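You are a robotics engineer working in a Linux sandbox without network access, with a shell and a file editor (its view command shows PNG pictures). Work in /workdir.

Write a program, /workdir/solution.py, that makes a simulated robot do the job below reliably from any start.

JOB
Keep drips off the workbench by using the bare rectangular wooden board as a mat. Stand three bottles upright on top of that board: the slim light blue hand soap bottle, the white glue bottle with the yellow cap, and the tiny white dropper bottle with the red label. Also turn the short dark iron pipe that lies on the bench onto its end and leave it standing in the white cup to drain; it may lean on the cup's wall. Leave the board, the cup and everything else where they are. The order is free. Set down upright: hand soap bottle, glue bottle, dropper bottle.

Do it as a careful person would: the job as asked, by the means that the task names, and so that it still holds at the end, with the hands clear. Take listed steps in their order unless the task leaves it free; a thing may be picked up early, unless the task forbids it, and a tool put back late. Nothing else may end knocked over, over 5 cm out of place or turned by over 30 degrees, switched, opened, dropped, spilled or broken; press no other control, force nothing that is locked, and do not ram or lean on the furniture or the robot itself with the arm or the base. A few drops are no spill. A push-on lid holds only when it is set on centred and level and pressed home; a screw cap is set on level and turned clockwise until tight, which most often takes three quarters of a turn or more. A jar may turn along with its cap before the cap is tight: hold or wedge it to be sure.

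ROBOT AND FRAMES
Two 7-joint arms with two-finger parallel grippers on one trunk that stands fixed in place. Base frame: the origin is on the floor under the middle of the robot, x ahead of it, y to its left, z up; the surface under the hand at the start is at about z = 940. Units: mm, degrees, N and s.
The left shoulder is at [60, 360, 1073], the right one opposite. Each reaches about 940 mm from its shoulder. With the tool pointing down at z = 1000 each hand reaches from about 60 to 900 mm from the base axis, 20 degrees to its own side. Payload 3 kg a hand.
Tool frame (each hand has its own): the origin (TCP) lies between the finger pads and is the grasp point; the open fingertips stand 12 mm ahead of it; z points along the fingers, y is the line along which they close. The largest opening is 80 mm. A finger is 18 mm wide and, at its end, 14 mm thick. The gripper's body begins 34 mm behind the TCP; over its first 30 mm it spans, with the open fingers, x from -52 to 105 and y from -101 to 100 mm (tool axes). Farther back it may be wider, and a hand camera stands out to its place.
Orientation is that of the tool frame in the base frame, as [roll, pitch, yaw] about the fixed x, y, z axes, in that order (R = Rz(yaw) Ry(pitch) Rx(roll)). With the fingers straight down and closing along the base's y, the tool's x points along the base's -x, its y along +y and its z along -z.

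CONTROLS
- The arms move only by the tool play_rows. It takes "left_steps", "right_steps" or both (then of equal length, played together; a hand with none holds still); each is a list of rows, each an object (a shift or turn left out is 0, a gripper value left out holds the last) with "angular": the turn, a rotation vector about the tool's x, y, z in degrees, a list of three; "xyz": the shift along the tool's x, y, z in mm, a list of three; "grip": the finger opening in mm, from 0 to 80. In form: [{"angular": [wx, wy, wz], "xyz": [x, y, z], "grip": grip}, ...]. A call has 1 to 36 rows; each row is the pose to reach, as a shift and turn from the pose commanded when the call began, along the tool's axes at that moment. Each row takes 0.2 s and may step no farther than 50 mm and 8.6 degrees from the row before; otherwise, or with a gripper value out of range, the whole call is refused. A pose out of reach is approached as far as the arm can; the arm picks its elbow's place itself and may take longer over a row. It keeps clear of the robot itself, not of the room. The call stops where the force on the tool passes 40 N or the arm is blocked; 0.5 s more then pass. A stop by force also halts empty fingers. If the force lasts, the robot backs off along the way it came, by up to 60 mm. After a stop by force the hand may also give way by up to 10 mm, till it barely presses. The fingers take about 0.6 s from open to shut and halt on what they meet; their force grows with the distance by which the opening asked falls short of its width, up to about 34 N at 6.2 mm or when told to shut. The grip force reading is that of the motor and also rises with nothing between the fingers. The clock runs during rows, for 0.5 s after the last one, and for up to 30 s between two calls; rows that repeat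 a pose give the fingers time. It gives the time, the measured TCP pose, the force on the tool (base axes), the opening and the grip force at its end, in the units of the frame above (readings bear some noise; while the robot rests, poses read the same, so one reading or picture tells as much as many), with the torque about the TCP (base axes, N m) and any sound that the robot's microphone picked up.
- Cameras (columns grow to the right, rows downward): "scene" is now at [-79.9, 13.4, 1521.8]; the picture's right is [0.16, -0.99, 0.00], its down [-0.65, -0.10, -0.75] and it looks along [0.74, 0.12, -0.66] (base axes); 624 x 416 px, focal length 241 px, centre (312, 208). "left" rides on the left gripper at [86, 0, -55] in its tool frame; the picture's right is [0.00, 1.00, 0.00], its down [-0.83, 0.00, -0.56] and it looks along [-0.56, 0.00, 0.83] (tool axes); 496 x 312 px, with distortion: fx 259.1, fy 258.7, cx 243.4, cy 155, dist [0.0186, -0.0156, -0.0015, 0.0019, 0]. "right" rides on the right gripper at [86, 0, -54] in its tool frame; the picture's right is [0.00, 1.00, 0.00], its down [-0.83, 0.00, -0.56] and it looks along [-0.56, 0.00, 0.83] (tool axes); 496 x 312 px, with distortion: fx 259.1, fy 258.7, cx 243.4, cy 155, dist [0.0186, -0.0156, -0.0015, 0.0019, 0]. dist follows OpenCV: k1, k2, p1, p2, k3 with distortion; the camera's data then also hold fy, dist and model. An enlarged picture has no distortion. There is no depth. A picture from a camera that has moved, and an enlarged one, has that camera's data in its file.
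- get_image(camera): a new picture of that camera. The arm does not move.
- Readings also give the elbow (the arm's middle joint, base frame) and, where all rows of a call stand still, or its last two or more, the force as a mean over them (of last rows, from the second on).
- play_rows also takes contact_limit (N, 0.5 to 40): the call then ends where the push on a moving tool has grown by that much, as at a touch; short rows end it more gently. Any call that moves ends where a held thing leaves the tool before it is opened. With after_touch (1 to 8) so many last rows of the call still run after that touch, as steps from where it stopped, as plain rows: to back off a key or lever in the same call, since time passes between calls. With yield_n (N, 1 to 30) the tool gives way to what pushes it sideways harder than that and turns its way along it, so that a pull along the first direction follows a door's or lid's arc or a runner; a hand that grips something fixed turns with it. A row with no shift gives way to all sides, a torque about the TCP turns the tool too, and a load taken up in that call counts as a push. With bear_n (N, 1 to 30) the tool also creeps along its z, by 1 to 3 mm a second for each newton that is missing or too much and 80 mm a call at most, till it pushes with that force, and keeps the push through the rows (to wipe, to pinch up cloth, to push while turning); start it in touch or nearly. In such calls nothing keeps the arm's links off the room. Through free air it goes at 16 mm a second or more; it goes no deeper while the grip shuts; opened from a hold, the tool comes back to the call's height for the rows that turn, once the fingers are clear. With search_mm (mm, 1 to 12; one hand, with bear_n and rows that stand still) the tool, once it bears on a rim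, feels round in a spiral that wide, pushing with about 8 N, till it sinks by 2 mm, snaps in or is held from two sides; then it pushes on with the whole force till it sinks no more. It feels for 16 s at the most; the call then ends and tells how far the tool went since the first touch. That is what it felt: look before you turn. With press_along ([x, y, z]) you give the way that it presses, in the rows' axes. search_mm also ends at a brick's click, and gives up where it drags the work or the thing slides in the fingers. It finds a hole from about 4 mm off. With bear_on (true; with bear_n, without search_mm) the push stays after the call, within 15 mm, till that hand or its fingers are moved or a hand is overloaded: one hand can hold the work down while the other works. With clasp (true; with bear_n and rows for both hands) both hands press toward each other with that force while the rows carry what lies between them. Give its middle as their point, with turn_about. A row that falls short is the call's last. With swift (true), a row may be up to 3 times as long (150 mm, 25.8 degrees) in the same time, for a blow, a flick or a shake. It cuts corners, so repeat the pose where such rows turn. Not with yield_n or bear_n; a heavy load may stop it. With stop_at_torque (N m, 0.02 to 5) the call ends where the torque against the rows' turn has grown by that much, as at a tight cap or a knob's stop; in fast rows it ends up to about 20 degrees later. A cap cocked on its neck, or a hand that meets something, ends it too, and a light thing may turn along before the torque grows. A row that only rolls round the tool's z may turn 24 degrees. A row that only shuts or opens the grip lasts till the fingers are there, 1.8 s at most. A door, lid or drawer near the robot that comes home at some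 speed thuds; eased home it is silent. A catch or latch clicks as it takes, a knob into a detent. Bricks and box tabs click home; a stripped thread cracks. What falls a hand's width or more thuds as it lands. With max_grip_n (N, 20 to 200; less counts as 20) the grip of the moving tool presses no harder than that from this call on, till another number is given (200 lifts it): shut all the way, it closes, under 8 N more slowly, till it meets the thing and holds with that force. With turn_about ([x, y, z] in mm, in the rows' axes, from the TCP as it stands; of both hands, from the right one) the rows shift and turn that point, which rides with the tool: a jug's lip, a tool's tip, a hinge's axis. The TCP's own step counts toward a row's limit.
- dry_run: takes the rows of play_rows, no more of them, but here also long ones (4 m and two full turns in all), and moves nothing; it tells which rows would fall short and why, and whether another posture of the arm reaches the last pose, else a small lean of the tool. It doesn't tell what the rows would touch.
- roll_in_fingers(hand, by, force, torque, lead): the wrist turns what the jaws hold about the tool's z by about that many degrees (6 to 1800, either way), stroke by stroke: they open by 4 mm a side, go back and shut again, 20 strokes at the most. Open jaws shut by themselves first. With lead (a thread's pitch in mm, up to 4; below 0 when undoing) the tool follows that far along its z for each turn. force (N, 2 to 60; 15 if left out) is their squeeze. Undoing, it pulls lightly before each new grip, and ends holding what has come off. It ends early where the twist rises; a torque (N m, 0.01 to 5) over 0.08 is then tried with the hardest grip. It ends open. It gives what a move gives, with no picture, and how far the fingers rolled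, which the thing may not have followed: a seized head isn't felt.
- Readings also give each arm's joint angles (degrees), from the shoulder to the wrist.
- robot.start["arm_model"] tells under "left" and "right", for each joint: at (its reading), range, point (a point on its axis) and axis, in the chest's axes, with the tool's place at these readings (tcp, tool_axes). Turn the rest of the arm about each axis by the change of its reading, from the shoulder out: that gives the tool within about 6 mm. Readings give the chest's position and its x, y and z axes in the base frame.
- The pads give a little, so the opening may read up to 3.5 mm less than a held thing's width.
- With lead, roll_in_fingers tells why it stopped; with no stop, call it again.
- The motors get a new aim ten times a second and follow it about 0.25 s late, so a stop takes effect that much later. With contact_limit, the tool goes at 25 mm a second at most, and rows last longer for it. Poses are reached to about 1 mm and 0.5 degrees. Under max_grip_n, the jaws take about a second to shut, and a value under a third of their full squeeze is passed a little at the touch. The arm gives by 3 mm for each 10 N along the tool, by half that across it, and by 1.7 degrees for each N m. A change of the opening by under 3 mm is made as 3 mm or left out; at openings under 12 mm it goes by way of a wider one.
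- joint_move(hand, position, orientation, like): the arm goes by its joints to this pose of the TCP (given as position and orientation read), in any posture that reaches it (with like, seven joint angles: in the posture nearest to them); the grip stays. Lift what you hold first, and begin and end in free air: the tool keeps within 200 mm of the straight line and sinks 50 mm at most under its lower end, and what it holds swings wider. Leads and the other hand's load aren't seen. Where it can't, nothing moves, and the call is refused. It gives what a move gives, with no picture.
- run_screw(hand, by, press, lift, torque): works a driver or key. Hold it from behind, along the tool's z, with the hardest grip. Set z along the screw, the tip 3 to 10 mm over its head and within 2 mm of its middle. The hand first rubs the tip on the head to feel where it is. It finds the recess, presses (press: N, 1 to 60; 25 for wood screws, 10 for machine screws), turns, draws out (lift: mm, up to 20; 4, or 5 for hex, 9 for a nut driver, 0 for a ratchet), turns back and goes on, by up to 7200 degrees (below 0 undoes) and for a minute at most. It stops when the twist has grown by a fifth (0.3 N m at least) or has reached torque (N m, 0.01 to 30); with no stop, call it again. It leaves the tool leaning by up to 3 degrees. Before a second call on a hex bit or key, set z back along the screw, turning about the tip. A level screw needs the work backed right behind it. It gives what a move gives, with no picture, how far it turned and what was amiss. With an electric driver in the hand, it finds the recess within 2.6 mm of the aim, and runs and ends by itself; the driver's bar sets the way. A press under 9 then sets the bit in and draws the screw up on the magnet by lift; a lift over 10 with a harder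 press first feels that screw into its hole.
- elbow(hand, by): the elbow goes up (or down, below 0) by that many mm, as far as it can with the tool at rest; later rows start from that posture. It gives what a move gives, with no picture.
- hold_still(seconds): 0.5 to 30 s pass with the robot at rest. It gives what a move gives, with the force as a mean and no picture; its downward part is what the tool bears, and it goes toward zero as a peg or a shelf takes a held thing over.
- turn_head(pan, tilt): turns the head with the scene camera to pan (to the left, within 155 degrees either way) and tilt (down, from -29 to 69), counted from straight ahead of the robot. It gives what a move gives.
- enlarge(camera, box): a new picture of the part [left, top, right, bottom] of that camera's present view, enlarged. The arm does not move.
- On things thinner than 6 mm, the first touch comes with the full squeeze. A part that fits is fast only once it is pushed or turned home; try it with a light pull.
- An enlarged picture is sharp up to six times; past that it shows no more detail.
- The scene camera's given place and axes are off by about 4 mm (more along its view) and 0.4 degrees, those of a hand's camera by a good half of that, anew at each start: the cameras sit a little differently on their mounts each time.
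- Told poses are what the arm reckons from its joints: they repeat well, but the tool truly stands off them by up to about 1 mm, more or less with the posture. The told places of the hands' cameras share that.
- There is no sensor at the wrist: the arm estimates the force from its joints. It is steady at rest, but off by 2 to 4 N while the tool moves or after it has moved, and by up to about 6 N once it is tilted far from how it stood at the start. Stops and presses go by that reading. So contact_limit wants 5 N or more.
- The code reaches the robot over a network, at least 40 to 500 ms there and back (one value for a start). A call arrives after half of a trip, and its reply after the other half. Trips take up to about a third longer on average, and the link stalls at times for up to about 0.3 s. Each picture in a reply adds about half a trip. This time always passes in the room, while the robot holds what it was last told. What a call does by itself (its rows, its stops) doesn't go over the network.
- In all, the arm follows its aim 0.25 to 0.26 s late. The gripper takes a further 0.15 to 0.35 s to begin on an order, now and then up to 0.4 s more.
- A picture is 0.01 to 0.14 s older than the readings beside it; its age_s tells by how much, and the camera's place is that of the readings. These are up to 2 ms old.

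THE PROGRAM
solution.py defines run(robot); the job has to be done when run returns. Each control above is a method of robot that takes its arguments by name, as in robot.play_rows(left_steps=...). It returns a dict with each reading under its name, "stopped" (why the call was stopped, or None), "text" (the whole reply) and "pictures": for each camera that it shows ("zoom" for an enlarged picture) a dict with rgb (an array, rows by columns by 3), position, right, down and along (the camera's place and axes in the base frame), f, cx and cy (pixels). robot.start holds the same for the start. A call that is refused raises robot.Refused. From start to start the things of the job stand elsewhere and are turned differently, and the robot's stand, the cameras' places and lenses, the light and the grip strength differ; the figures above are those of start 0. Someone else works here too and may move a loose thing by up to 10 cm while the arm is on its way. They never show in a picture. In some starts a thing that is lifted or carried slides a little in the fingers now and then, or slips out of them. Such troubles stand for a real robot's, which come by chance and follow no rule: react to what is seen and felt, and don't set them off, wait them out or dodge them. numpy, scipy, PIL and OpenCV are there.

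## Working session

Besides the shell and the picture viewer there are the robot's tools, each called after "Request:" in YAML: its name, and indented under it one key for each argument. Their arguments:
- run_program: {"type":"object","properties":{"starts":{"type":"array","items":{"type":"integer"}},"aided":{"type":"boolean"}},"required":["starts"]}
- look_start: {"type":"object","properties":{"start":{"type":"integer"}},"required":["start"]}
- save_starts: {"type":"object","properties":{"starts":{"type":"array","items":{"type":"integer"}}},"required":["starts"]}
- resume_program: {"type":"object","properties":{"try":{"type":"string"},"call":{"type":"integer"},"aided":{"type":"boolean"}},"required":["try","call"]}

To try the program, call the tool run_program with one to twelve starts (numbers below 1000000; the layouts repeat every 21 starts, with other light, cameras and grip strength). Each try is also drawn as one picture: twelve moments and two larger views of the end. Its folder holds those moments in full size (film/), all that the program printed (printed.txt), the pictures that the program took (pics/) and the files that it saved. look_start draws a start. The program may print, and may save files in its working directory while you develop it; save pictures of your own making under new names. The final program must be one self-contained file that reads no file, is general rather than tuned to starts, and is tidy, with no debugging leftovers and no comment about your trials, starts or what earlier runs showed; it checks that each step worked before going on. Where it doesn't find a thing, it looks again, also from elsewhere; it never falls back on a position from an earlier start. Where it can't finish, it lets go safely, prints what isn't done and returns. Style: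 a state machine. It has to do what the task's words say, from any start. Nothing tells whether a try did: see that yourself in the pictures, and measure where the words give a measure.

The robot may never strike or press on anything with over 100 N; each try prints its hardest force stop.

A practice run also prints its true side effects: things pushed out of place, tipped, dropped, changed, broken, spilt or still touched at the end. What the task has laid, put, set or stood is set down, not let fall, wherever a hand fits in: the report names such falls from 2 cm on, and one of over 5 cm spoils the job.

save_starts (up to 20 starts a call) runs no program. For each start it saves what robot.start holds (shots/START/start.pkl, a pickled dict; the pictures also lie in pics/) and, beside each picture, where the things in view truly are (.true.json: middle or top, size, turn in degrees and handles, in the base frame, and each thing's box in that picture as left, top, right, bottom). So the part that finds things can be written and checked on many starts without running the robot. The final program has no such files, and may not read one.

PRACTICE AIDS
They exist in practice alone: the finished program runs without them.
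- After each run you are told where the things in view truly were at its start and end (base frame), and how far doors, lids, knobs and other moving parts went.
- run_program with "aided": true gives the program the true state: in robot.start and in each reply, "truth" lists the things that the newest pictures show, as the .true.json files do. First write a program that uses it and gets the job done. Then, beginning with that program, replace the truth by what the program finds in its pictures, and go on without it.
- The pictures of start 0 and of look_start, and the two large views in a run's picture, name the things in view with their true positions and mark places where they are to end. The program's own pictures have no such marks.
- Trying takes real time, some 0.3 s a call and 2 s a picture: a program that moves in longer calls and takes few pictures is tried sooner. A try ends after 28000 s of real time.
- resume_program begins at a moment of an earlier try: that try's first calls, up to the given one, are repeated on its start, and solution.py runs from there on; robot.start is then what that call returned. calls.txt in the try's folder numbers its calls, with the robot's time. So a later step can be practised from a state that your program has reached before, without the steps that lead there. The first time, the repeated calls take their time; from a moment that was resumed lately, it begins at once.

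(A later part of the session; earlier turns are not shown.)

```bash
cd /workdir; python3 dev/brief.py 015 | grep -v " dry" | grep -v joint_move | grep -v "carry injected" | sed 's/ [0-9]*s$//; s/SETBACK //; s/PLAN //' | cut -c1-105
```

```text
== 015_start63
 iron end l [690 311 957 60 -35] 9 -> [ 672 11 1063 -30 55] 10
 iron cup r [ 678 10 1053 -0 0] 2 -> [ 657 -298 1019 15 -0] 14
 drop board l [ 594 152 1005 0 0] 2 -> [ 586 -0 1043 0 -0] 1
 INJECTED at [590.4, 76.3, 1058.7] 0.0
 drop board l [ 598 109 1005 0 0] 2 -> [ 586 -0 1043 0 -0] 1
 glue board r [ 548 -275 1085 -0 10] 2 -> [ 710 -56 1123 -0 10] 2
 hand board l [ 810 153 1105 0 40] 5 -> [ 590 -62 1143 0 40] 5
 INJECTED at [645, -22.6, 1198.4] 0.0
maxrss 305 cpu 373
== 015_start65
 iron end l [ 656 183 957 -117 -45] 9 -> [ 627 125 1025 -90 45] 6
 iron cup r [ 628 121 1015 -0 0] 3 -> [ 708 -372 1019 -0 -0] 14
 INJECTED at [755.2, -296.7, 1117.5] 0.0
 SEEN front 557 board e4 hand e1 glue e1 drop e1 iron MISS cup e2
 SEEN front 557 board e4 hand e1 glue e1 drop e1 iron MISS cup e2
 drop board l [ 752 81 1005 0 10] 3 -> [ 688 -15 1043 15 10] 1
 SEEN front 557 board e4 hand e1 glue e0 drop e0 iron MISS cup e2
 SEEN front 557 board e4 hand e1 glue e1 drop e0 iron MISS cup e2
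 glue board r [ 607 -139 1085 -0 10] 2 -> [ 746 -137 1123 -0 10] 1
 SEEN front 557 board e4 hand e2 glue e0 drop e0 iron MISS cup e2
 SEEN front 561 board e2 hand e1 glue e0 drop e0 iron MISS cup e2
 hand board l [ 813 251 1105 0 20] 3 -> [ 750 -21 1143 -30 20] 3
 INJECTED at [749.6, 158.1, 1138.8] 0.0
 SEEN front 557 board e4 hand e18L glue e0 drop e0 iron MISS cup e1
 SEEN front 557 board e4 hand e17L glue e0 drop e0 iron MISS cup e2
 hand open l [749 142 958 -97 0] 4 -> [707 198 958 -90 0] 8
 SEEN front 557 board e4 hand e1L glue e0 drop e0 iron MISS cup e2
 SEEN front 557 board e4 hand e1L glue e0 drop e0 iron MISS cup e2
 hand board l [707 140 958 -90 -10] 6 -> [ 750 -16 1096 -90 80] 5
 SEEN front 557 board e4 hand e0 glue e0 drop e0 iron MISS cup e3
 SEEN front 557 board e2 hand e0 glue e0 drop e0 iron MISS cup e1
maxrss 359 cpu 819
== 015_start68
 iron end l [ 769 260 957 -157 -45] 9 -> [ 737 13 1063 -30 45] 10
 iron cup r [ 740 8 1053 15 10] 3 -> [ 674 -357 1019 15 10] 15
 INJECTED at [738, -284, 1116.6] 0.0
 iron cup r [ 716 -253 1015 -75 0] 3 -> [ 673 -358 1019 -75 -0] 14
 drop board l [ 664 147 1005 0 10] 2 -> [ 745 6 1043 0 10] 1
 INJECTED at [749.2, 17.5, 1099.1] 0.0
 drop board l [737 136 957 92 -35] 8 -> [ 740 8 1026 -30 55] 2
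 lift stopped in row 4 (left hand): the held thing left the tool; the commanded pose is now the
 drop board l [739 135 957 91 -35] 7 -> [ 740 8 1026 -30 55] 2
 glue board r [ 813 -311 1085 -0 20] 3 -> [ 801 -118 1123 -0 20] 1
 INJECTED at [780.8, -137.3, 1179.7] 0.0
 hand board l [ 889 270 1105 0 40] 3 -> [ 807 -2 1143 0 40] 2
 carry stopped in row 18 (left hand): the held thing left the tool; the commanded pose is now the
 hand board l [ 780 86 1105 0 30] 3 -> [ 809 1 1143 -15 30] 2
 glue board r [ 756 -273 959 -93 -10] 10 -> [ 801 -119 1066 75 80] 5
 MOVED iron pipe nipple [673, -353, 994] -> [662, -385, 995] yaw -57 69 tilt 86 in withdraw
 MOVED mixing cup [675, -356, 987] -> [669, -373, 988] yaw -58 -58 tilt 0 in withdraw
 SEEN front 609 board e1 hand e4 glue e2 drop e4 iron e16 cup e3
maxrss 369 cpu 583
== 015_start70
 iron end l [ 716 251 957 -150 -45] 9 -> [ 660 40 1063 -30 45] 9
 iron cup r [ 666 39 1053 -0 0] 2 -> [ 712 -297 1019 -0 -0] 14
 INJECTED at [700.3, -289.7, 1168.8] 0.0
 iron end r [ 578 -231 957 154 -45] 10 -> [ 622 -201 1025 15 45] 6
 iron cup r [ 628 -199 1015 -15 0] 3 -> [ 713 -296 1019 -15 -0] 14
 drop board l [ 823 120 1005 -15 10] 10 -> [ 665 38 1043 -90 10] 2
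 INJECTED at [712.4, 62.6, 1099.1] 0.0
 drop board l [687 47 995 19 35] 14 -> [ 662 33 1026 -120 -55] 3
 MOVED water test dropper bottle [690, 47, 990] -> [692, -28, 990] yaw -71 54 tilt 90 in approach
 MOVED water test dropper bottle [692, -28, 990] -> [684, -44, 990] yaw 54 89 tilt 90 in align
 align the dropper bottle is not where it was
 drop open l [681 -50 992 7 0] 13 -> [627 160 954 0 0] 15
 drop board l [ 618 150 956 -179 15] 9 -> [ 665 36 1014 -165 -75] 5
 glue board r [ 673 -437 1085 -45 10] 4 -> [ 721 -90 1123 -45 10] 2
 hand board l [ 775 194 1105 0 10] 2 -> [ 726 31 1143 -30 10] 4
 INJECTED at [739.8, 80.8, 1179.3] 0.0
 MOVED water test dropper bottle [670, 37, 1023] -> [265, -161, 12] yaw 133 -88 tilt 90 in withdraw
 SEEN front 557 board e2 hand e28L glue e0 drop MISS iron e2 cup e2
 SEEN front 557 board e2 hand e28L glue e0 drop MISS iron e1 cup e2
 hand open l [700 145 958 -67 15] 5 -> [680 227 958 -45 15] 9
 slid, put back
 SEEN front 557 board e1 hand e21L glue e1 drop MISS iron e1 cup e2
 SEEN front 557 board e1 hand e23L glue e1 drop MISS iron e2 cup e2
 hand board l [738 115 958 -56 0] 17 -> [ 665 35 1084 -90 90] 6
 take stopped in row 15 (left hand): the force on the tool changed by as much as was asked; the
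 SEEN front 557 board e1 hand e27L glue e1 drop MISS iron e1 cup e1
 SEEN front 557 board e1 hand e23L glue e1 drop MISS iron e0 cup e2
 hand board l [741 117 958 -53 -5] 25 -> [ 665 35 1084 -90 85] 4
 align the hand soap bottle is not where it was
 SEEN front 557 board e1 hand e23L glue e1 drop MISS iron e1 cup e2
 SEEN front 557 board e1 hand e22L glue e1 drop MISS iron e1 cup e2
 hand open l [711 157 958 -55 5] 4 -> [674 219 958 -30 5] 8
 SEEN front 557 board e1 hand e1L glue e1 drop MISS iron e1 cup e1
 SEEN front 557 board e1 hand e1L glue e1 drop MISS iron e1 cup e1
 hand board l [718 189 958 -31 -10] 5 -> [ 727 31 1084 -90 80] 3
 SEEN front 557 board e1 hand e1 glue e1 drop MISS iron e1 cup e1
 SEEN front 557 board e1 hand e1 glue e1 drop MISS iron e1 cup e2
 SEEN front 557 board e1 hand e1 glue e1 drop MISS iron e2 cup e2
 SEEN front 557 board e1 hand e1 glue e1 drop MISS iron e2 cup e1
 SEEN front 557 board e1 hand e1 glue e1 drop MISS iron e2 cup e2
maxrss 355 cpu 1290
== 015_start74
 iron end l [716 247 957 -1 30] 9 -> [ 678 115 1025 -105 -60] 8
 iron cup r [ 678 120 1015 15 10] 4 -> [ 658 -341 1019 15 10] 15
 INJECTED at [721.6, -247, 1109.7] 0.0
 iron cup r [ 704 -209 1015 -75 0] 3 -> [ 657 -342 1019 -75 -0] 14
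 drop board l [ 765 193 1005 0 0] 2 -> [ 658 -71 1043 0 -0] 1
 INJECTED at [708.1, 53, 1048.5] 0.0
 drop board l [ 729 106 1005 0 0] 2 -> [ 654 -68 1043 0 -0] 1
 glue board r [ 797 -289 1085 -0 20] 3 -> [ 788 -52 1123 -0 20] 2
 INJECTED at [771.3, -163, 1129.4] 0.0
 glue board r [ 773 -206 1085 -0 20] 3 -> [ 792 -57 1123 -0 20] 2
 hand board l [ 918 224 1105 0 40] 7 -> [ 754 -1 1143 -30 40] 3
maxrss 339 cpu 468
== 015_start75
 drop board l [ 449 314 1005 -30 -10] 5 -> [ 343 92 1043 -30 -10] 6
 hand board l [ 376 299 1105 0 0] 3 -> [ 385 -36 1143 0 -0] 15
 INJECTED at [395, 29.5, 1197.6] 0.0
 iron end l [419 214 956 29 15] 14 -> [ 321 3 1048 -165 -75] 12
 iron cup r [ 325 4 1053 75 -10] 4 -> [ 272 -209 1019 30 -10] 17
 glue board r [ 419 -393 1085 -0 30] 8 -> [ 385 -36 1123 30 30] 2
 INJECTED at [370.8, -91.9, 1160.1] 0.0
 glue board r [ 375 -111 1085 -0 10] 2 -> [ 385 -36 1123 30 10] 2
maxrss 306 cpu 401
```

```bash
cd /workdir; n=$(grep -n "PLAN glue board r \[ 756" runs/015_start68/log.txt | cut -d: -f1); sed -n "$((n+9)),$((n+36))p" runs/015_start68/log.txt | cut -c1-150; grep -n "40 N\|passed\|force on the tool" runs/015_start68/log.txt | grep -v "changed by" | cut -c1-200
```

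```text
take 585
  586 954.4 r 15 [ 757.4 -273.8  959.   -93.4  -10.1] w 60.0 F [0.9, 0.8, 1.8] gap [25.]  
  587 955.8 r 2 [ 757.5 -273.5  959.3  -93.4  -10. ] w 33.6 F [1.4, 0.4, 1.2] gap [25.]  
lift 587
  588 957.4 r 5 [ 757.1 -273.5  994.1  -93.4  -10. ] w 33.6 F [-0.4, 1.0, -0.7] gap [25.]  
  589 958.3 r 2 [ 758.2 -273.2 1012.3  -93.4  -10. ] w 33.6 F [-2.6, 1.0, -0.7] gap [25.]  
carry 589
  590 959.3 r 2 [ 756.5 -272.9 1012.5  -93.4   -9.9] w 33.6 F [-0.8, 1.3, -1.0] gap [25.]  
  591 963.5 r 18 [ 694.5 -196.5 1034.   -33.4   22.1] w 33.6 F [-1.5, -1.0, -0.3] gap [25.]  
  592 967.5 r 17 [ 710.4 -145.3 1082.9   21.9   52. ] w 33.6 F [-2.4, 0.3, -0.9] gap [25.]  
  593 971.2 r 16 [ 800.8 -117.4 1112.1   75.2   79.7] w 33.6 F [-0.1, 3.6, -2.2] gap [-11.]  
  594 972.2 r 2 [ 800.  -118.1 1106.4   75.3   80.2] w 33.6 F [-0.9, 2.7, -2.5] gap [-14.]  
lower 594
  595 975.9 r 21 [ 800.3 -118.6 1072.9   75.    80. ] w 33.6 F [0.5, 1.9, -2.4] gap [-17.] stopped in row 16 (right hand): the force on the tool passe
  596 977.5 r 7 [ 800.3 -117.8 1071.4   74.9   79.9] w 33.6 F [-0.7, 2.0, -3.2] gap [-18.] stopped in row 5 (right hand): the force on the tool change
release 596
  597 978.9 r 2 [ 800.  -118.3 1071.6   75.1   80. ] w 59.6 F [-0.5, 2.4, -1.8] gap [-18.]  
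withdraw 597
   MOVED iron pipe nipple [673.0, -353.0, 994.0] -> [662.0, -385.0, 995.0] yaw -57.0 69.0 tilt 86 in withdraw
   MOVED mixing cup [675.0, -356.0, 987.0] -> [669.0, -373.0, 988.0] yaw -58.0 -58.0 tilt 0 in withdraw
  598 980.7 r 6 [ 782.7 -184.7 1082.3   75.    79.9] w 59.6 F [0.7, 2.3, -1.0] gap [-7.]  
  599 983.7 r 7 [ 783.3 -184.2 1302.3   75.1   79.9] w 59.6 F [0.6, 3.0, -1.0] gap [25.]  
  600 987.5 r 16 [ 605.9 -351.5 1302.5   24.    29.1] w 59.6 F [-1.0, 1.0, -0.2] gap [25.]  
  601 989.7 r 8 [ 524.9 -429.  1310.3   -0.2    4.9] w 59.6 F [-0.7, 0.4, 0.7] gap [25.]  
  602 990.6 r 2 [ 525.8 -430.6 1309.6   -0.2    4.9] w 59.6 F [-1.1, 0.5, -0.2] gap [25.]  
  603 992.2 r 2 [ 525.7 -430.6 1309.7   -0.2    4.9] w 79.6 F [-0.9, 0.5, 0.0] gap [25.]  
survey 603
   SETBACK joint_move right [-127.8, 26.9, 135.0, 101.9, -19.4, 92.5, 8.1] None
301:  595 975.9 r 21 [ 800.3 -118.6 1072.9   75.    80. ] w 33.6 F [0.5, 1.9, -2.4] gap [-17.] stopped in row 16 (right hand): the force on the tool passed its limit 
```

```bash
cd /workdir && wc -l src/*.py && cat src/a_core.py src/b_stereo.py
```

```text
  298 src/a_core.py
  208 src/b_stereo.py
  272 src/c_find.py
  469 src/d_plan.py
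   99 src/e_rig.py
  266 src/f_job.py
 1612 total
"""Stands three bottles on the wooden board and the iron pipe in the cup.

Units are mm, degrees and N, in the robot's base frame. A tool pose is the
vector (x, y, z, yaw, tilt): the jaws always close along a level line, and
tilt turns the fingers about that line, away from the hand camera.
"""
import contextlib
import copy
import functools
import itertools
from dataclasses import dataclass, field

import cv2
import numpy as np
from scipy import ndimage
from scipy.spatial.transform import Rotation

BENCH_Z = 940.0
UP = np.array([0.0, 0.0, 1.0])
HANDS = ("left", "right")
SIDE = {"left": 1, "right": -1}
OTHER = {"left": "right", "right": "left"}


# ------------------------------------------------------------------ geometry

def unit(v):
    return v / np.maximum(np.linalg.norm(v, axis=-1, keepdims=True), 1e-9)


def heading(yaw):
    a = np.radians(yaw)
    return np.stack([np.cos(a), np.sin(a), np.zeros_like(a)], -1)


def azimuth(v):
    return np.degrees(np.arctan2(v[..., 1], v[..., 0]))


def grid(*axes):
    """All combinations of the values, one a row."""
    return np.stack(np.meshgrid(*axes, indexing="ij"), -1).reshape(-1, len(axes)).astype(float)


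def tool_axes(poses):
    ahead = heading(poses[..., 3])
    tilt = np.radians(poses[..., 4:5])
    x = -ahead * np.cos(tilt) - UP * np.sin(tilt)
    z = ahead * np.sin(tilt) - UP * np.cos(tilt)
    return np.stack([x, np.cross(z, x), z], -1)


def to_base(poses, points):
    return poses[..., None, :3] + points @ np.swapaxes(tool_axes(poses), -1, -2)


def shifted(poses, by):
    out = np.array(poses, float)
    out[..., :3] += by
    return out


def backed(poses, distance):
    """The poses drawn back along the fingers."""
    return shifted(poses, -distance * tool_axes(poses)[..., 2])


def sampled(path, step, turn):
    """Poses along the path, at most step mm and turn degrees apart."""
    out = [path[0]]
    for a, b in zip(path, path[1:]):
        d = b - a
        n = int(np.ceil(max(np.linalg.norm(d[:3]) / step, np.linalg.norm(d[3:]) / turn, 1)))
        out += [a + d * k / n for k in range(1, n + 1)]
    return np.array(out)


def box_points(x, y, z, step=12.0):
    """Points on the faces of a box given by its three ranges."""
    ranges = np.sort(np.array([x, y, z], float))
    points = grid(*[np.linspace(lo, hi, int(np.ceil((hi - lo) / step)) + 1) for lo, hi in ranges])
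    return points[((points == ranges[:, 0]) | (points == ranges[:, 1])).any(1)]


# -------------------------------------------------------------------- things

@dataclass(frozen=True)
class Shape:
    """A body of revolution: its radius and its colours from the foot up."""
    name: str
    heights: tuple
    radii: tuple
    bands: tuple
    hollow: bool = False

    @property
    def length(self):
        return self.heights[-1]

    @property
    def radius(self):
        return max(self.radii)

    @property
    def shares(self):
        """How much each band counts in telling the shape."""
        roots = np.sqrt([high - low for low, high, _ in self.bands])
        return roots / roots.sum()

    def radius_at(self, height):
        return np.interp(height, self.heights, self.radii)


SOAP = Shape("hand soap bottle", (0, 130, 169, 170, 190), (17, 17, 6.3, 7.5, 7.5),
             ((0, 24, "blue"), (24, 43, "white"), (43, 169, "blue"), (169, 190, "white")))
GLUE = Shape("glue bottle", (0, 112, 149, 150, 170), (18, 18, 6.5, 8.3, 8.3),
             ((0, 20, "white"), (20, 37, "grey"), (37, 150, "white"), (150, 170, "yellow")))
DROPPER = Shape("dropper bottle", (0, 60, 79, 80, 90), (12, 12, 4.5, 5.3, 5.3),
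                ((0, 10, "white"), (10, 19, "red"), (19, 80, "white"), (80, 90, "black")))
PIPE = Shape("iron pipe", (0, 100), (12.6, 12.6), ((0, 50, "black"), (50, 100, "black")))
CUP = Shape("cup", (0, 95), (37, 45), ((0, 48, "white"), (48, 95, "white")), hollow=True)
BOTTLES = (DROPPER, GLUE, SOAP)
WORK = (PIPE,) + BOTTLES
CUP_FLOOR = 4.0


@dataclass
class Thing:
    """A shape at a place: the middle of its foot and the way to its top."""
    shape: Shape
    foot: np.ndarray
    axis: np.ndarray = field(default_factory=UP.copy)

    @property
    def upright(self):
        return self.axis[2] > 0.9

    @property
    def middle(self):
        return self.at(self.shape.length / 2)

    def at(self, height):
        return self.foot + np.multiply.outer(height, self.axis)

    def reversed(self):
        return Thing(self.shape, self.at(self.shape.length), -self.axis)

    def turned(self, degrees):
        """The thing turned about the vertical through its middle."""
        axis = Rotation.from_euler("z", degrees, degrees=True).apply(self.axis)
        return Thing(self.shape, self.middle - axis * self.shape.length / 2, axis)

    def in_tool(self, pose):
        axes = tool_axes(pose)
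        return Thing(self.shape, (self.foot - pose[:3]) @ axes, self.axis @ axes)

    def in_base(self, pose):
        axes = tool_axes(pose)
        return Thing(self.shape, pose[:3] + axes @ self.foot, axes @ self.axis)

    def points(self, below=0.0):
        """Points on the surface, with the foot drawn out by below."""
        a = unit(np.cross(self.axis, [0.6, 0.8, 0.1]))
        ring = heading(np.arange(0, 360, 45.0))[:, :2] @ np.array([a, np.cross(self.axis, a)])
        heights = np.linspace(-below, self.shape.length, int(self.shape.length / 12) + 2)
        radii = self.shape.radius_at(heights)
        return (self.at(heights)[:, None] + radii[:, None, None] * ring).reshape(-1, 3)

    def distance(self, points):
        offset = points - self.foot
        height = offset @ self.axis
        radial = np.sqrt(np.maximum(np.einsum("...i,...i", offset, offset) - height ** 2, 0))
        sideways = radial - self.shape.radius_at(height)
        if self.shape.hollow:
            sideways = np.abs(sideways + 1) - 1
        endways = np.maximum(-height, height - self.shape.length)
        return np.hypot(np.maximum(sideways, 0), np.maximum(endways, 0))


@dataclass
class Board:
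    centre: np.ndarray
    yaw: float
    HALF = np.array([100.0, 70.0])
    TOP = BENCH_Z + 38.0

    @property
    def axes(self):
        return heading(np.array([self.yaw, self.yaw + 90.0]))[:, :2]

    @property
    def middle(self):
        return np.append(self.centre, self.TOP)

    def on_top(self, local):
        xy = self.centre + local @ self.axes
        return np.concatenate([xy, np.full(xy.shape[:-1] + (1,), self.TOP)], -1)

    def inset(self, points):
        """How far the points lie within the outline, seen from above."""
        return (self.HALF - np.abs((points[..., :2] - self.centre) @ self.axes.T)).min(-1)

    def distance(self, points):
        return np.hypot(np.maximum(-self.inset(points), 0), np.maximum(points[..., 2] - self.TOP, 0))


# ------------------------------------------------------------ the robot's body

HAND_BOXES = (
    ((-20, 20), (-102, 102), (-110, -34)),
    ((-52, -30), (-17, 17), (-82, -45)),
    ((74, 107), (-15, 15), (-82, -49)),
    ((28, 74), (-8, 8), (-94, -72)),
    ((-20, 20), (-104, 88), (-145, -110)),
)
HAND_POINTS = np.concatenate([box_points(*box, step=14.0) for box in HAND_BOXES])


# A finger from its tip back: z, half its width, and its inner and outer faces from the pad.
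FINGER = ((12, 9, 0, 13), (3, 9, 0, 14), (-6, 9, 0, 14), (-14, 10, 11, 20), (-23, 11, 16, 26), (-34, 11, 12, 26))


def finger_points(opening, side):
    return np.array([(x, side * (opening / 2 + y), z) for z, half, inner, outer in FINGER
                     for x in (-half, 0, half) for y in (inner, outer)], float)


def hand_points(opening):
    return np.concatenate([HAND_POINTS, finger_points(opening, 1), finger_points(opening, -1)])


def turn_matrices(axis, degrees):
    k = np.cross(np.eye(3), axis)
    a = np.radians(degrees)[:, None, None]
    return np.eye(3) + np.sin(a) * k + (1 - np.cos(a)) * (k @ k)


class ArmModel:
    """Kinematics of one arm: how easy a pose is, and where the links then are."""

    def __init__(self, hand, start):
        model = start["arm_model"][hand]
        chest = np.array(start["chest position"], float)
        self.side = SIDE[hand]
        self.rest = np.array(model["at"], float)
        self.limits = np.array(model["range"], float)
        self.points = np.array(model["point"], float) + chest
        self.axes = unit(np.array(model["axis"], float))
        self.tcp = np.array(model["tcp"], float) + chest
        self.tool = np.array(model["tool_axes"], float).T
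        self.shoulder = self.points[0]

    def forward(self, joints):
        rotation = np.tile(np.eye(3), (len(joints), 1, 1))
        shift = np.zeros((len(joints), 3))
        points, axes = [], []
        for point, axis, change in zip(self.points, self.axes, (joints - self.rest).T):
            points.append(rotation @ point + shift)
            axes.append(rotation @ axis)
            rotation = rotation @ turn_matrices(axis, change)
            shift = points[-1] - rotation @ point
        return rotation @ self.tcp + shift, rotation @ self.tool, np.stack(points, 1), np.stack(axes, 1)

    def solve(self, poses):
        """Joint angles near the resting posture, and what they miss the poses by."""
        goal_axes = tool_axes(poses)
        swing = azimuth(poses[:, :3] - self.shoulder) - azimuth(self.tcp - self.shoulder)
        joints = np.tile(self.rest, (len(poses), 1))
        joints[:, 0] += swing * self.axes[0, 2]
        joints[:, 6] += (poses[:, 3] - swing) * self.axes[6, 2]
        for _ in range(30):
            tcp, axes, joint_points, joint_axes = self.forward(joints)
            turn = Rotation.from_matrix(goal_axes @ np.swapaxes(axes, 1, 2)).as_rotvec()
            error = np.concatenate([(poses[:, :3] - tcp) / 300, turn], 1)
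            jacobian = np.concatenate([np.cross(joint_axes, tcp[:, None] - joint_points) / 300, joint_axes], 2)
            normal = np.swapaxes(jacobian, 1, 2) @ jacobian + 0.002 * np.eye(6)
            step = np.degrees((jacobian @ np.linalg.solve(normal, error[..., None]))[..., 0])
            step /= np.maximum(np.abs(step).max(1, keepdims=True) / 15, 1)
            joints = np.clip(joints + step, self.limits[:, 0], self.limits[:, 1])
        return joints, 300 * np.linalg.norm(error, axis=1)

    def strain(self, joints, miss):
        """A cost that grows toward the joints' limits and the stretched arm."""
        spare = np.minimum(joints - self.limits[:, 0], self.limits[:, 1] - joints)
        cost = 6 * (np.maximum(1 - spare / 20, 0) ** 2).sum(1) + 6 * np.maximum((55 - joints[:, 3]) / 25, 0) ** 2
        cost += ((joints[:, [2, 4]] / 90) ** 2).sum(1)
        return np.where((miss < 1.5) & (joints[:, 3] > 33), cost, np.inf)

    def links(self, joints):
        """Balls (centres, radii) that cover the arm from the shoulder to the flange."""
        tcp, axes, points, _ = self.forward(joints)
        elbow, wrist = points[:, 3], points[:, 4]
        balls = [(tcp - back * axes[..., 2], radius) for back, radius in ((135, 48), (175, 50), (215, 55), (250, 48))]
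        balls += [(wrist + share * (elbow - wrist), 72) for share in np.linspace(0, 1, 6)]
        balls += [(elbow + share * (self.shoulder - elbow), 75) for share in (0.33, 0.67)]
        return np.stack([centre for centre, _ in balls], 1), np.array([radius for _, radius in balls], float)


# ------------------------------------------------------- pictures and heights

CELL = 4.0
LEVELS = 75


class View:
    """An undistorted picture with its camera's place, and where the robot hides the scene."""

    def __init__(self, camera, picture):
        self.camera = camera
        self.rgb = picture["rgb"]
        self.size = self.rgb.shape[1::-1]
        self.lens = np.array([[picture["f"], 0, picture["cx"] - 0.5],
                              [0, picture.get("fy", picture["f"]), picture["cy"] - 0.5], [0, 0, 1]])
        if picture.get("dist") is not None:
            maps = cv2.initUndistortRectifyMap(self.lens, np.array(picture["dist"], float), None, self.lens, self.size, cv2.CV_32FC1)
            self.rgb = cv2.remap(self.rgb, *maps, cv2.INTER_CUBIC, borderMode=cv2.BORDER_REPLICATE)
        self.told = np.array([picture[key] for key in ("position", "right", "down", "along")], float)
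        self.mount(np.zeros(6))
        self.open = np.ones(self.rgb.shape[:2], np.uint8)
        self.surface = np.zeros(self.open.shape, np.float32)
        self.tones, self.colours = None, {}

    def mount(self, error):
        """Corrects the camera's told place by a shift and a turn in its own axes."""
        self.place = self.told[0] + error[:3] @ self.told[1:]
        self.matrix = self.lens @ Rotation.from_rotvec(error[3:], degrees=True).as_matrix() @ self.told[1:]

    def sample(self, images, points):
        """What the images hold at a table of points, channel upon channel; zero outside them."""
        pixels = self.project(points)[0].astype(np.float32)
        return np.dstack([cv2.remap(image, pixels, None, cv2.INTER_LINEAR) for image in images])

    def read(self, colour, points):
        """Channels for a table of points: the share of the colour, whether it is seen, the surface and the tones."""
        samples = self.sample((self.colours[colour], self.open, self.surface, self.tones), points)
        samples[..., 0] /= 255
        return samples

    def project(self, points):
        """Pixels and depths of the points."""
        q = (points - self.place) @ self.matrix.T
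        return q[..., :2] / np.maximum(q[..., 2:], 1.0), q[..., 2]

    def level(self, z):
        """The homography from (x, y) at height z into the picture."""
        return self.matrix @ np.array([[1, 0, -self.place[0]], [0, 1, -self.place[1]], [0, 0, z - self.place[2]]])

    def outline(self, points, pad):
        """The mask of the points' hull, grown by pad pixels."""
        mask = np.zeros_like(self.open)
        pixels, depth = self.project(points)
        if (depth > 10).sum() > 2:
            hull = cv2.convexHull(np.rint(pixels[depth > 10]).astype(np.int32))
            cv2.fillConvexPoly(mask, hull, 1)
            cv2.polylines(mask, [hull], True, 1, 2 * pad + 1)
        return mask > 0

    def hide(self, points, pad=5):
        self.open[self.outline(points, pad)] = 0


def match_features(view):
    """Texture, lightness and hue as bytes; hidden pixels are zero."""
    rgb = cv2.GaussianBlur(view.rgb.astype(np.float32), (0, 0), 0.7) + 10
    light = np.log(rgb.mean(-1))
    detail = light - cv2.GaussianBlur(light, (0, 0), 2.5)
    detail /= np.sqrt(cv2.GaussianBlur(detail ** 2, (0, 0), 3) + 0.015 ** 2)
    red, green, blue = np.moveaxis(cv2.GaussianBlur(np.log(rgb), (0, 0), 0.7), -1, 0)
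    light -= np.median(light[view.open > 0])
    features = np.clip(128 + np.dstack([22 * detail, 50 * light, 200 * (red - green), 160 * (green - blue)]), 30, 255)
    return features.astype(np.uint8) * view.open[..., None]


def mounting_error(views, front):
    """The error of one camera's mount that makes its views of the bench's grain agree best."""
    middle = np.mean([view.place[1] for view in views])
    points = grid(front + np.arange(60, 420, 3.0), middle + np.arange(-330, 330, 3.0), [BENCH_Z]).reshape(120, 220, 3)
    textures = [match_features(view)[..., 0].astype(np.float32) for view in views]
    seen = np.array([view.sample([cv2.erode(view.open, np.ones((19, 19)), borderValue=0)], points)[..., 0] for view in views])
    count = np.maximum(seen.sum(0), 1)
    usual = np.array([2.5, 2.5, 2.5, 0.25, 0.25, 0.25])

    def differences(error, images):
        for view in views:
            view.mount(error * usual)
        samples = np.array([view.sample([image], points)[..., 0] for view, image in zip(views, images)])
        return (samples - (samples * seen).sum(0) / count) * seen

    error = np.zeros(6)
    for blur in np.repeat([1.6, 1.0, 0.6], 5):
        images = [cv2.GaussianBlur(texture, (0, 0), blur) for texture in textures]
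        residual = differences(error, images)
        spread = cv2.blur((residual ** 2).sum(0) / np.maximum(count - 1, 1), (7, 7))
        flat = (count >= 4) & (spread < np.median(spread[count >= 4]))
        slopes = np.array([(differences(error + step, images) - differences(error - step, images))[:, flat].ravel() / 0.4
                           for step in 0.2 * np.eye(6)])
        prior = 20 * spread[flat].mean()
        error -= np.linalg.solve(slopes @ slopes.T + prior * np.eye(6), slopes @ residual[:, flat].ravel() + prior * error)
    return error * usual


def smoothed_costs(costs, light, step=10, jump=90):
    """Semi-global matching along rows and columns; jumps are cheap at edges."""
    total = np.zeros(costs.shape, np.int16)
    for order in ((0, 1, 2), (1, 0, 2)):
        lines, summed, shades = costs.transpose(order), total.transpose(order), light.transpose(order[:2])
        for way in (1, -1):
            previous, shade = np.zeros(lines.shape[1:], np.int16), shades[::way][0]
            for i in range(len(lines))[::way]:
                penalty = (2 * step + jump / (1 + np.abs(shades[i] - shade) / 2.5)).astype(np.int16)
                best, beside = np.minimum(previous, penalty[:, None]), previous + step
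                np.minimum(best[:, 1:], beside[:, :-1], out=best[:, 1:])
                np.minimum(best[:, :-1], beside[:, 1:], out=best[:, :-1])
                best += lines[i]
                summed[i] += best
                previous, shade = best - best.min(1, keepdims=True), shades[i]
    return total


def sweep(view, neighbours, features):
    """The height of the surface seen at each pixel, or zero where no match is found."""
    low, high = 1 / (view.place[2] - BENCH_Z + 20), 1 / (view.place[2] - BENCH_Z - 280)
    heights = view.place[2] - 1 / (low + (high - low) * np.linspace(0, 1, 96) ** 1.5)
    own = features[view]
    cap, channels = np.full_like(own, 25), np.ones((1, 4), np.float32)
    costs = np.zeros(view.open.shape + heights.shape, np.uint8)
    for level, z in enumerate(heights):
        best = second = np.full_like(view.open, 45)
        for other in neighbours:
            warp = other.level(z) @ np.linalg.inv(view.level(z))
            seen = cv2.warpPerspective(features[other], warp, view.size, flags=cv2.INTER_LINEAR | cv2.WARP_INVERSE_MAP)
            cost = cv2.transform(cv2.min(cv2.absdiff(seen, own), cap), channels)
            cost[seen[..., 0] < 25] = 45
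            cost = cv2.blur(cost, (3, 3))
            best, second = cv2.min(best, cost), cv2.min(second, cv2.max(best, cost))
        costs[..., level] = cv2.addWeighted(best, 0.5, second, 0.5, 0) * view.open
    total = smoothed_costs(costs, own[..., 1].astype(np.float32))
    index = total.argmin(-1).clip(1, len(heights) - 2)[..., None]
    below, at, above = (np.take_along_axis(total, index + k, -1)[..., 0].astype(np.float32) for k in (-1, 0, 1))
    exact = index[..., 0] + np.clip((below - above) / (2 * np.maximum(below + above - 2 * at, 1)), -1, 1)
    matched = cv2.blur(np.take_along_axis(costs, index, -1)[..., 0], (5, 5)) <= 32
    return (np.interp(exact, np.arange(len(heights)), heights) * matched * view.open).astype(np.float32)


def measure_surfaces(views):
    """Gives each view of one camera its surface heights, levelled on the bench."""
    features = {view: match_features(view) for view in views}
    for view in views:
        nearest = sorted(views, key=lambda other: np.linalg.norm(other.place - view.place))
        view.surface = sweep(view, nearest[1:5], features)
    error = np.median(np.concatenate([v.surface[np.abs(v.surface - BENCH_Z) < 10] for v in views])) - BENCH_Z
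    for view in views:
        view.surface[view.surface > 0] -= error


@dataclass
class HeightMap:
    origin: np.ndarray
    heights: np.ndarray

    def cells(self, points):
        index = np.rint((points[..., :2] - self.origin) / CELL).astype(int)
        index = np.clip(index, 0, np.array(self.heights.shape) - 1)
        return index[..., 0], index[..., 1]

    def places(self):
        return self.origin + CELL * np.moveaxis(np.indices(self.heights.shape), 0, -1)

    def sample(self, view, image, z):
        """What the image shows of each cell at height z."""
        to_xy = np.array([[0, CELL, self.origin[0]], [CELL, 0, self.origin[1]], [0, 0, 1]])
        return cv2.warpPerspective(image, view.level(z) @ to_xy, self.heights.shape[::-1],
                                   flags=cv2.INTER_NEAREST | cv2.WARP_INVERSE_MAP)

    def fuse(self, views, leave_out=()):
        """Sets each column to the height that best parts the votes for solid and for empty."""
        votes = np.zeros((LEVELS + 1,) + self.heights.shape, np.float32)
        for view in views:
            surface = view.surface.copy()
            for thing in leave_out:
                surface[view.outline(thing.points(), 7)] = 0
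            for level in range(LEVELS):
                z = BENCH_Z + CELL * (level + 0.5)
                seen = self.sample(view, surface, z)
                votes[level + 1] += np.select([seen == 0, seen < z - 2, seen < z + 14], [0, -1, 1], 0.08)
        self.heights = (BENCH_Z + CELL * np.cumsum(votes, 0).argmax(0)).astype(np.float32)

    def front_edge(self, views):
        """The x from which on several views saw the bare bench."""
        bare = sum(np.abs(self.sample(view, view.surface, BENCH_Z) - BENCH_Z) < 6 for view in views) >= 3
        share = ndimage.minimum_filter1d(bare[:, np.abs(self.places()[0, :, 1]) < 300].mean(1), 5, origin=-2)
        return self.origin[0] + CELL * np.argmax(share > 0.5)


def rough_front(view):
    """Where the band of bare wood begins, seen by the head camera."""
    xs, ys = np.arange(0, 1100, 5.0), np.arange(-300, 300, 5.0)
    pixels, _ = view.project(grid(xs, ys, [BENCH_Z]).reshape(len(xs), len(ys), 3))
    rgb = cv2.remap(cv2.GaussianBlur(view.rgb, (0, 0), 1), pixels.astype(np.float32), None, cv2.INTER_LINEAR) + 4.0
    warm, yellow = np.log(rgb[..., 0] / rgb[..., 1]), np.log(rgb[..., 1] / rgb[..., 2])
    wood = (warm > 0) & (warm < 0.42) & (yellow > 0.12) & (yellow < 0.75) & (rgb.max(-1) > 50)
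    summed = np.r_[0, np.cumsum(wood.mean(1))]
    i = np.arange(20, len(xs) - 30)
    return xs[i[np.argmax((summed[i + 30] - summed[i]) / 30 - (summed[i] - summed[i - 20]) / 20)]]
```

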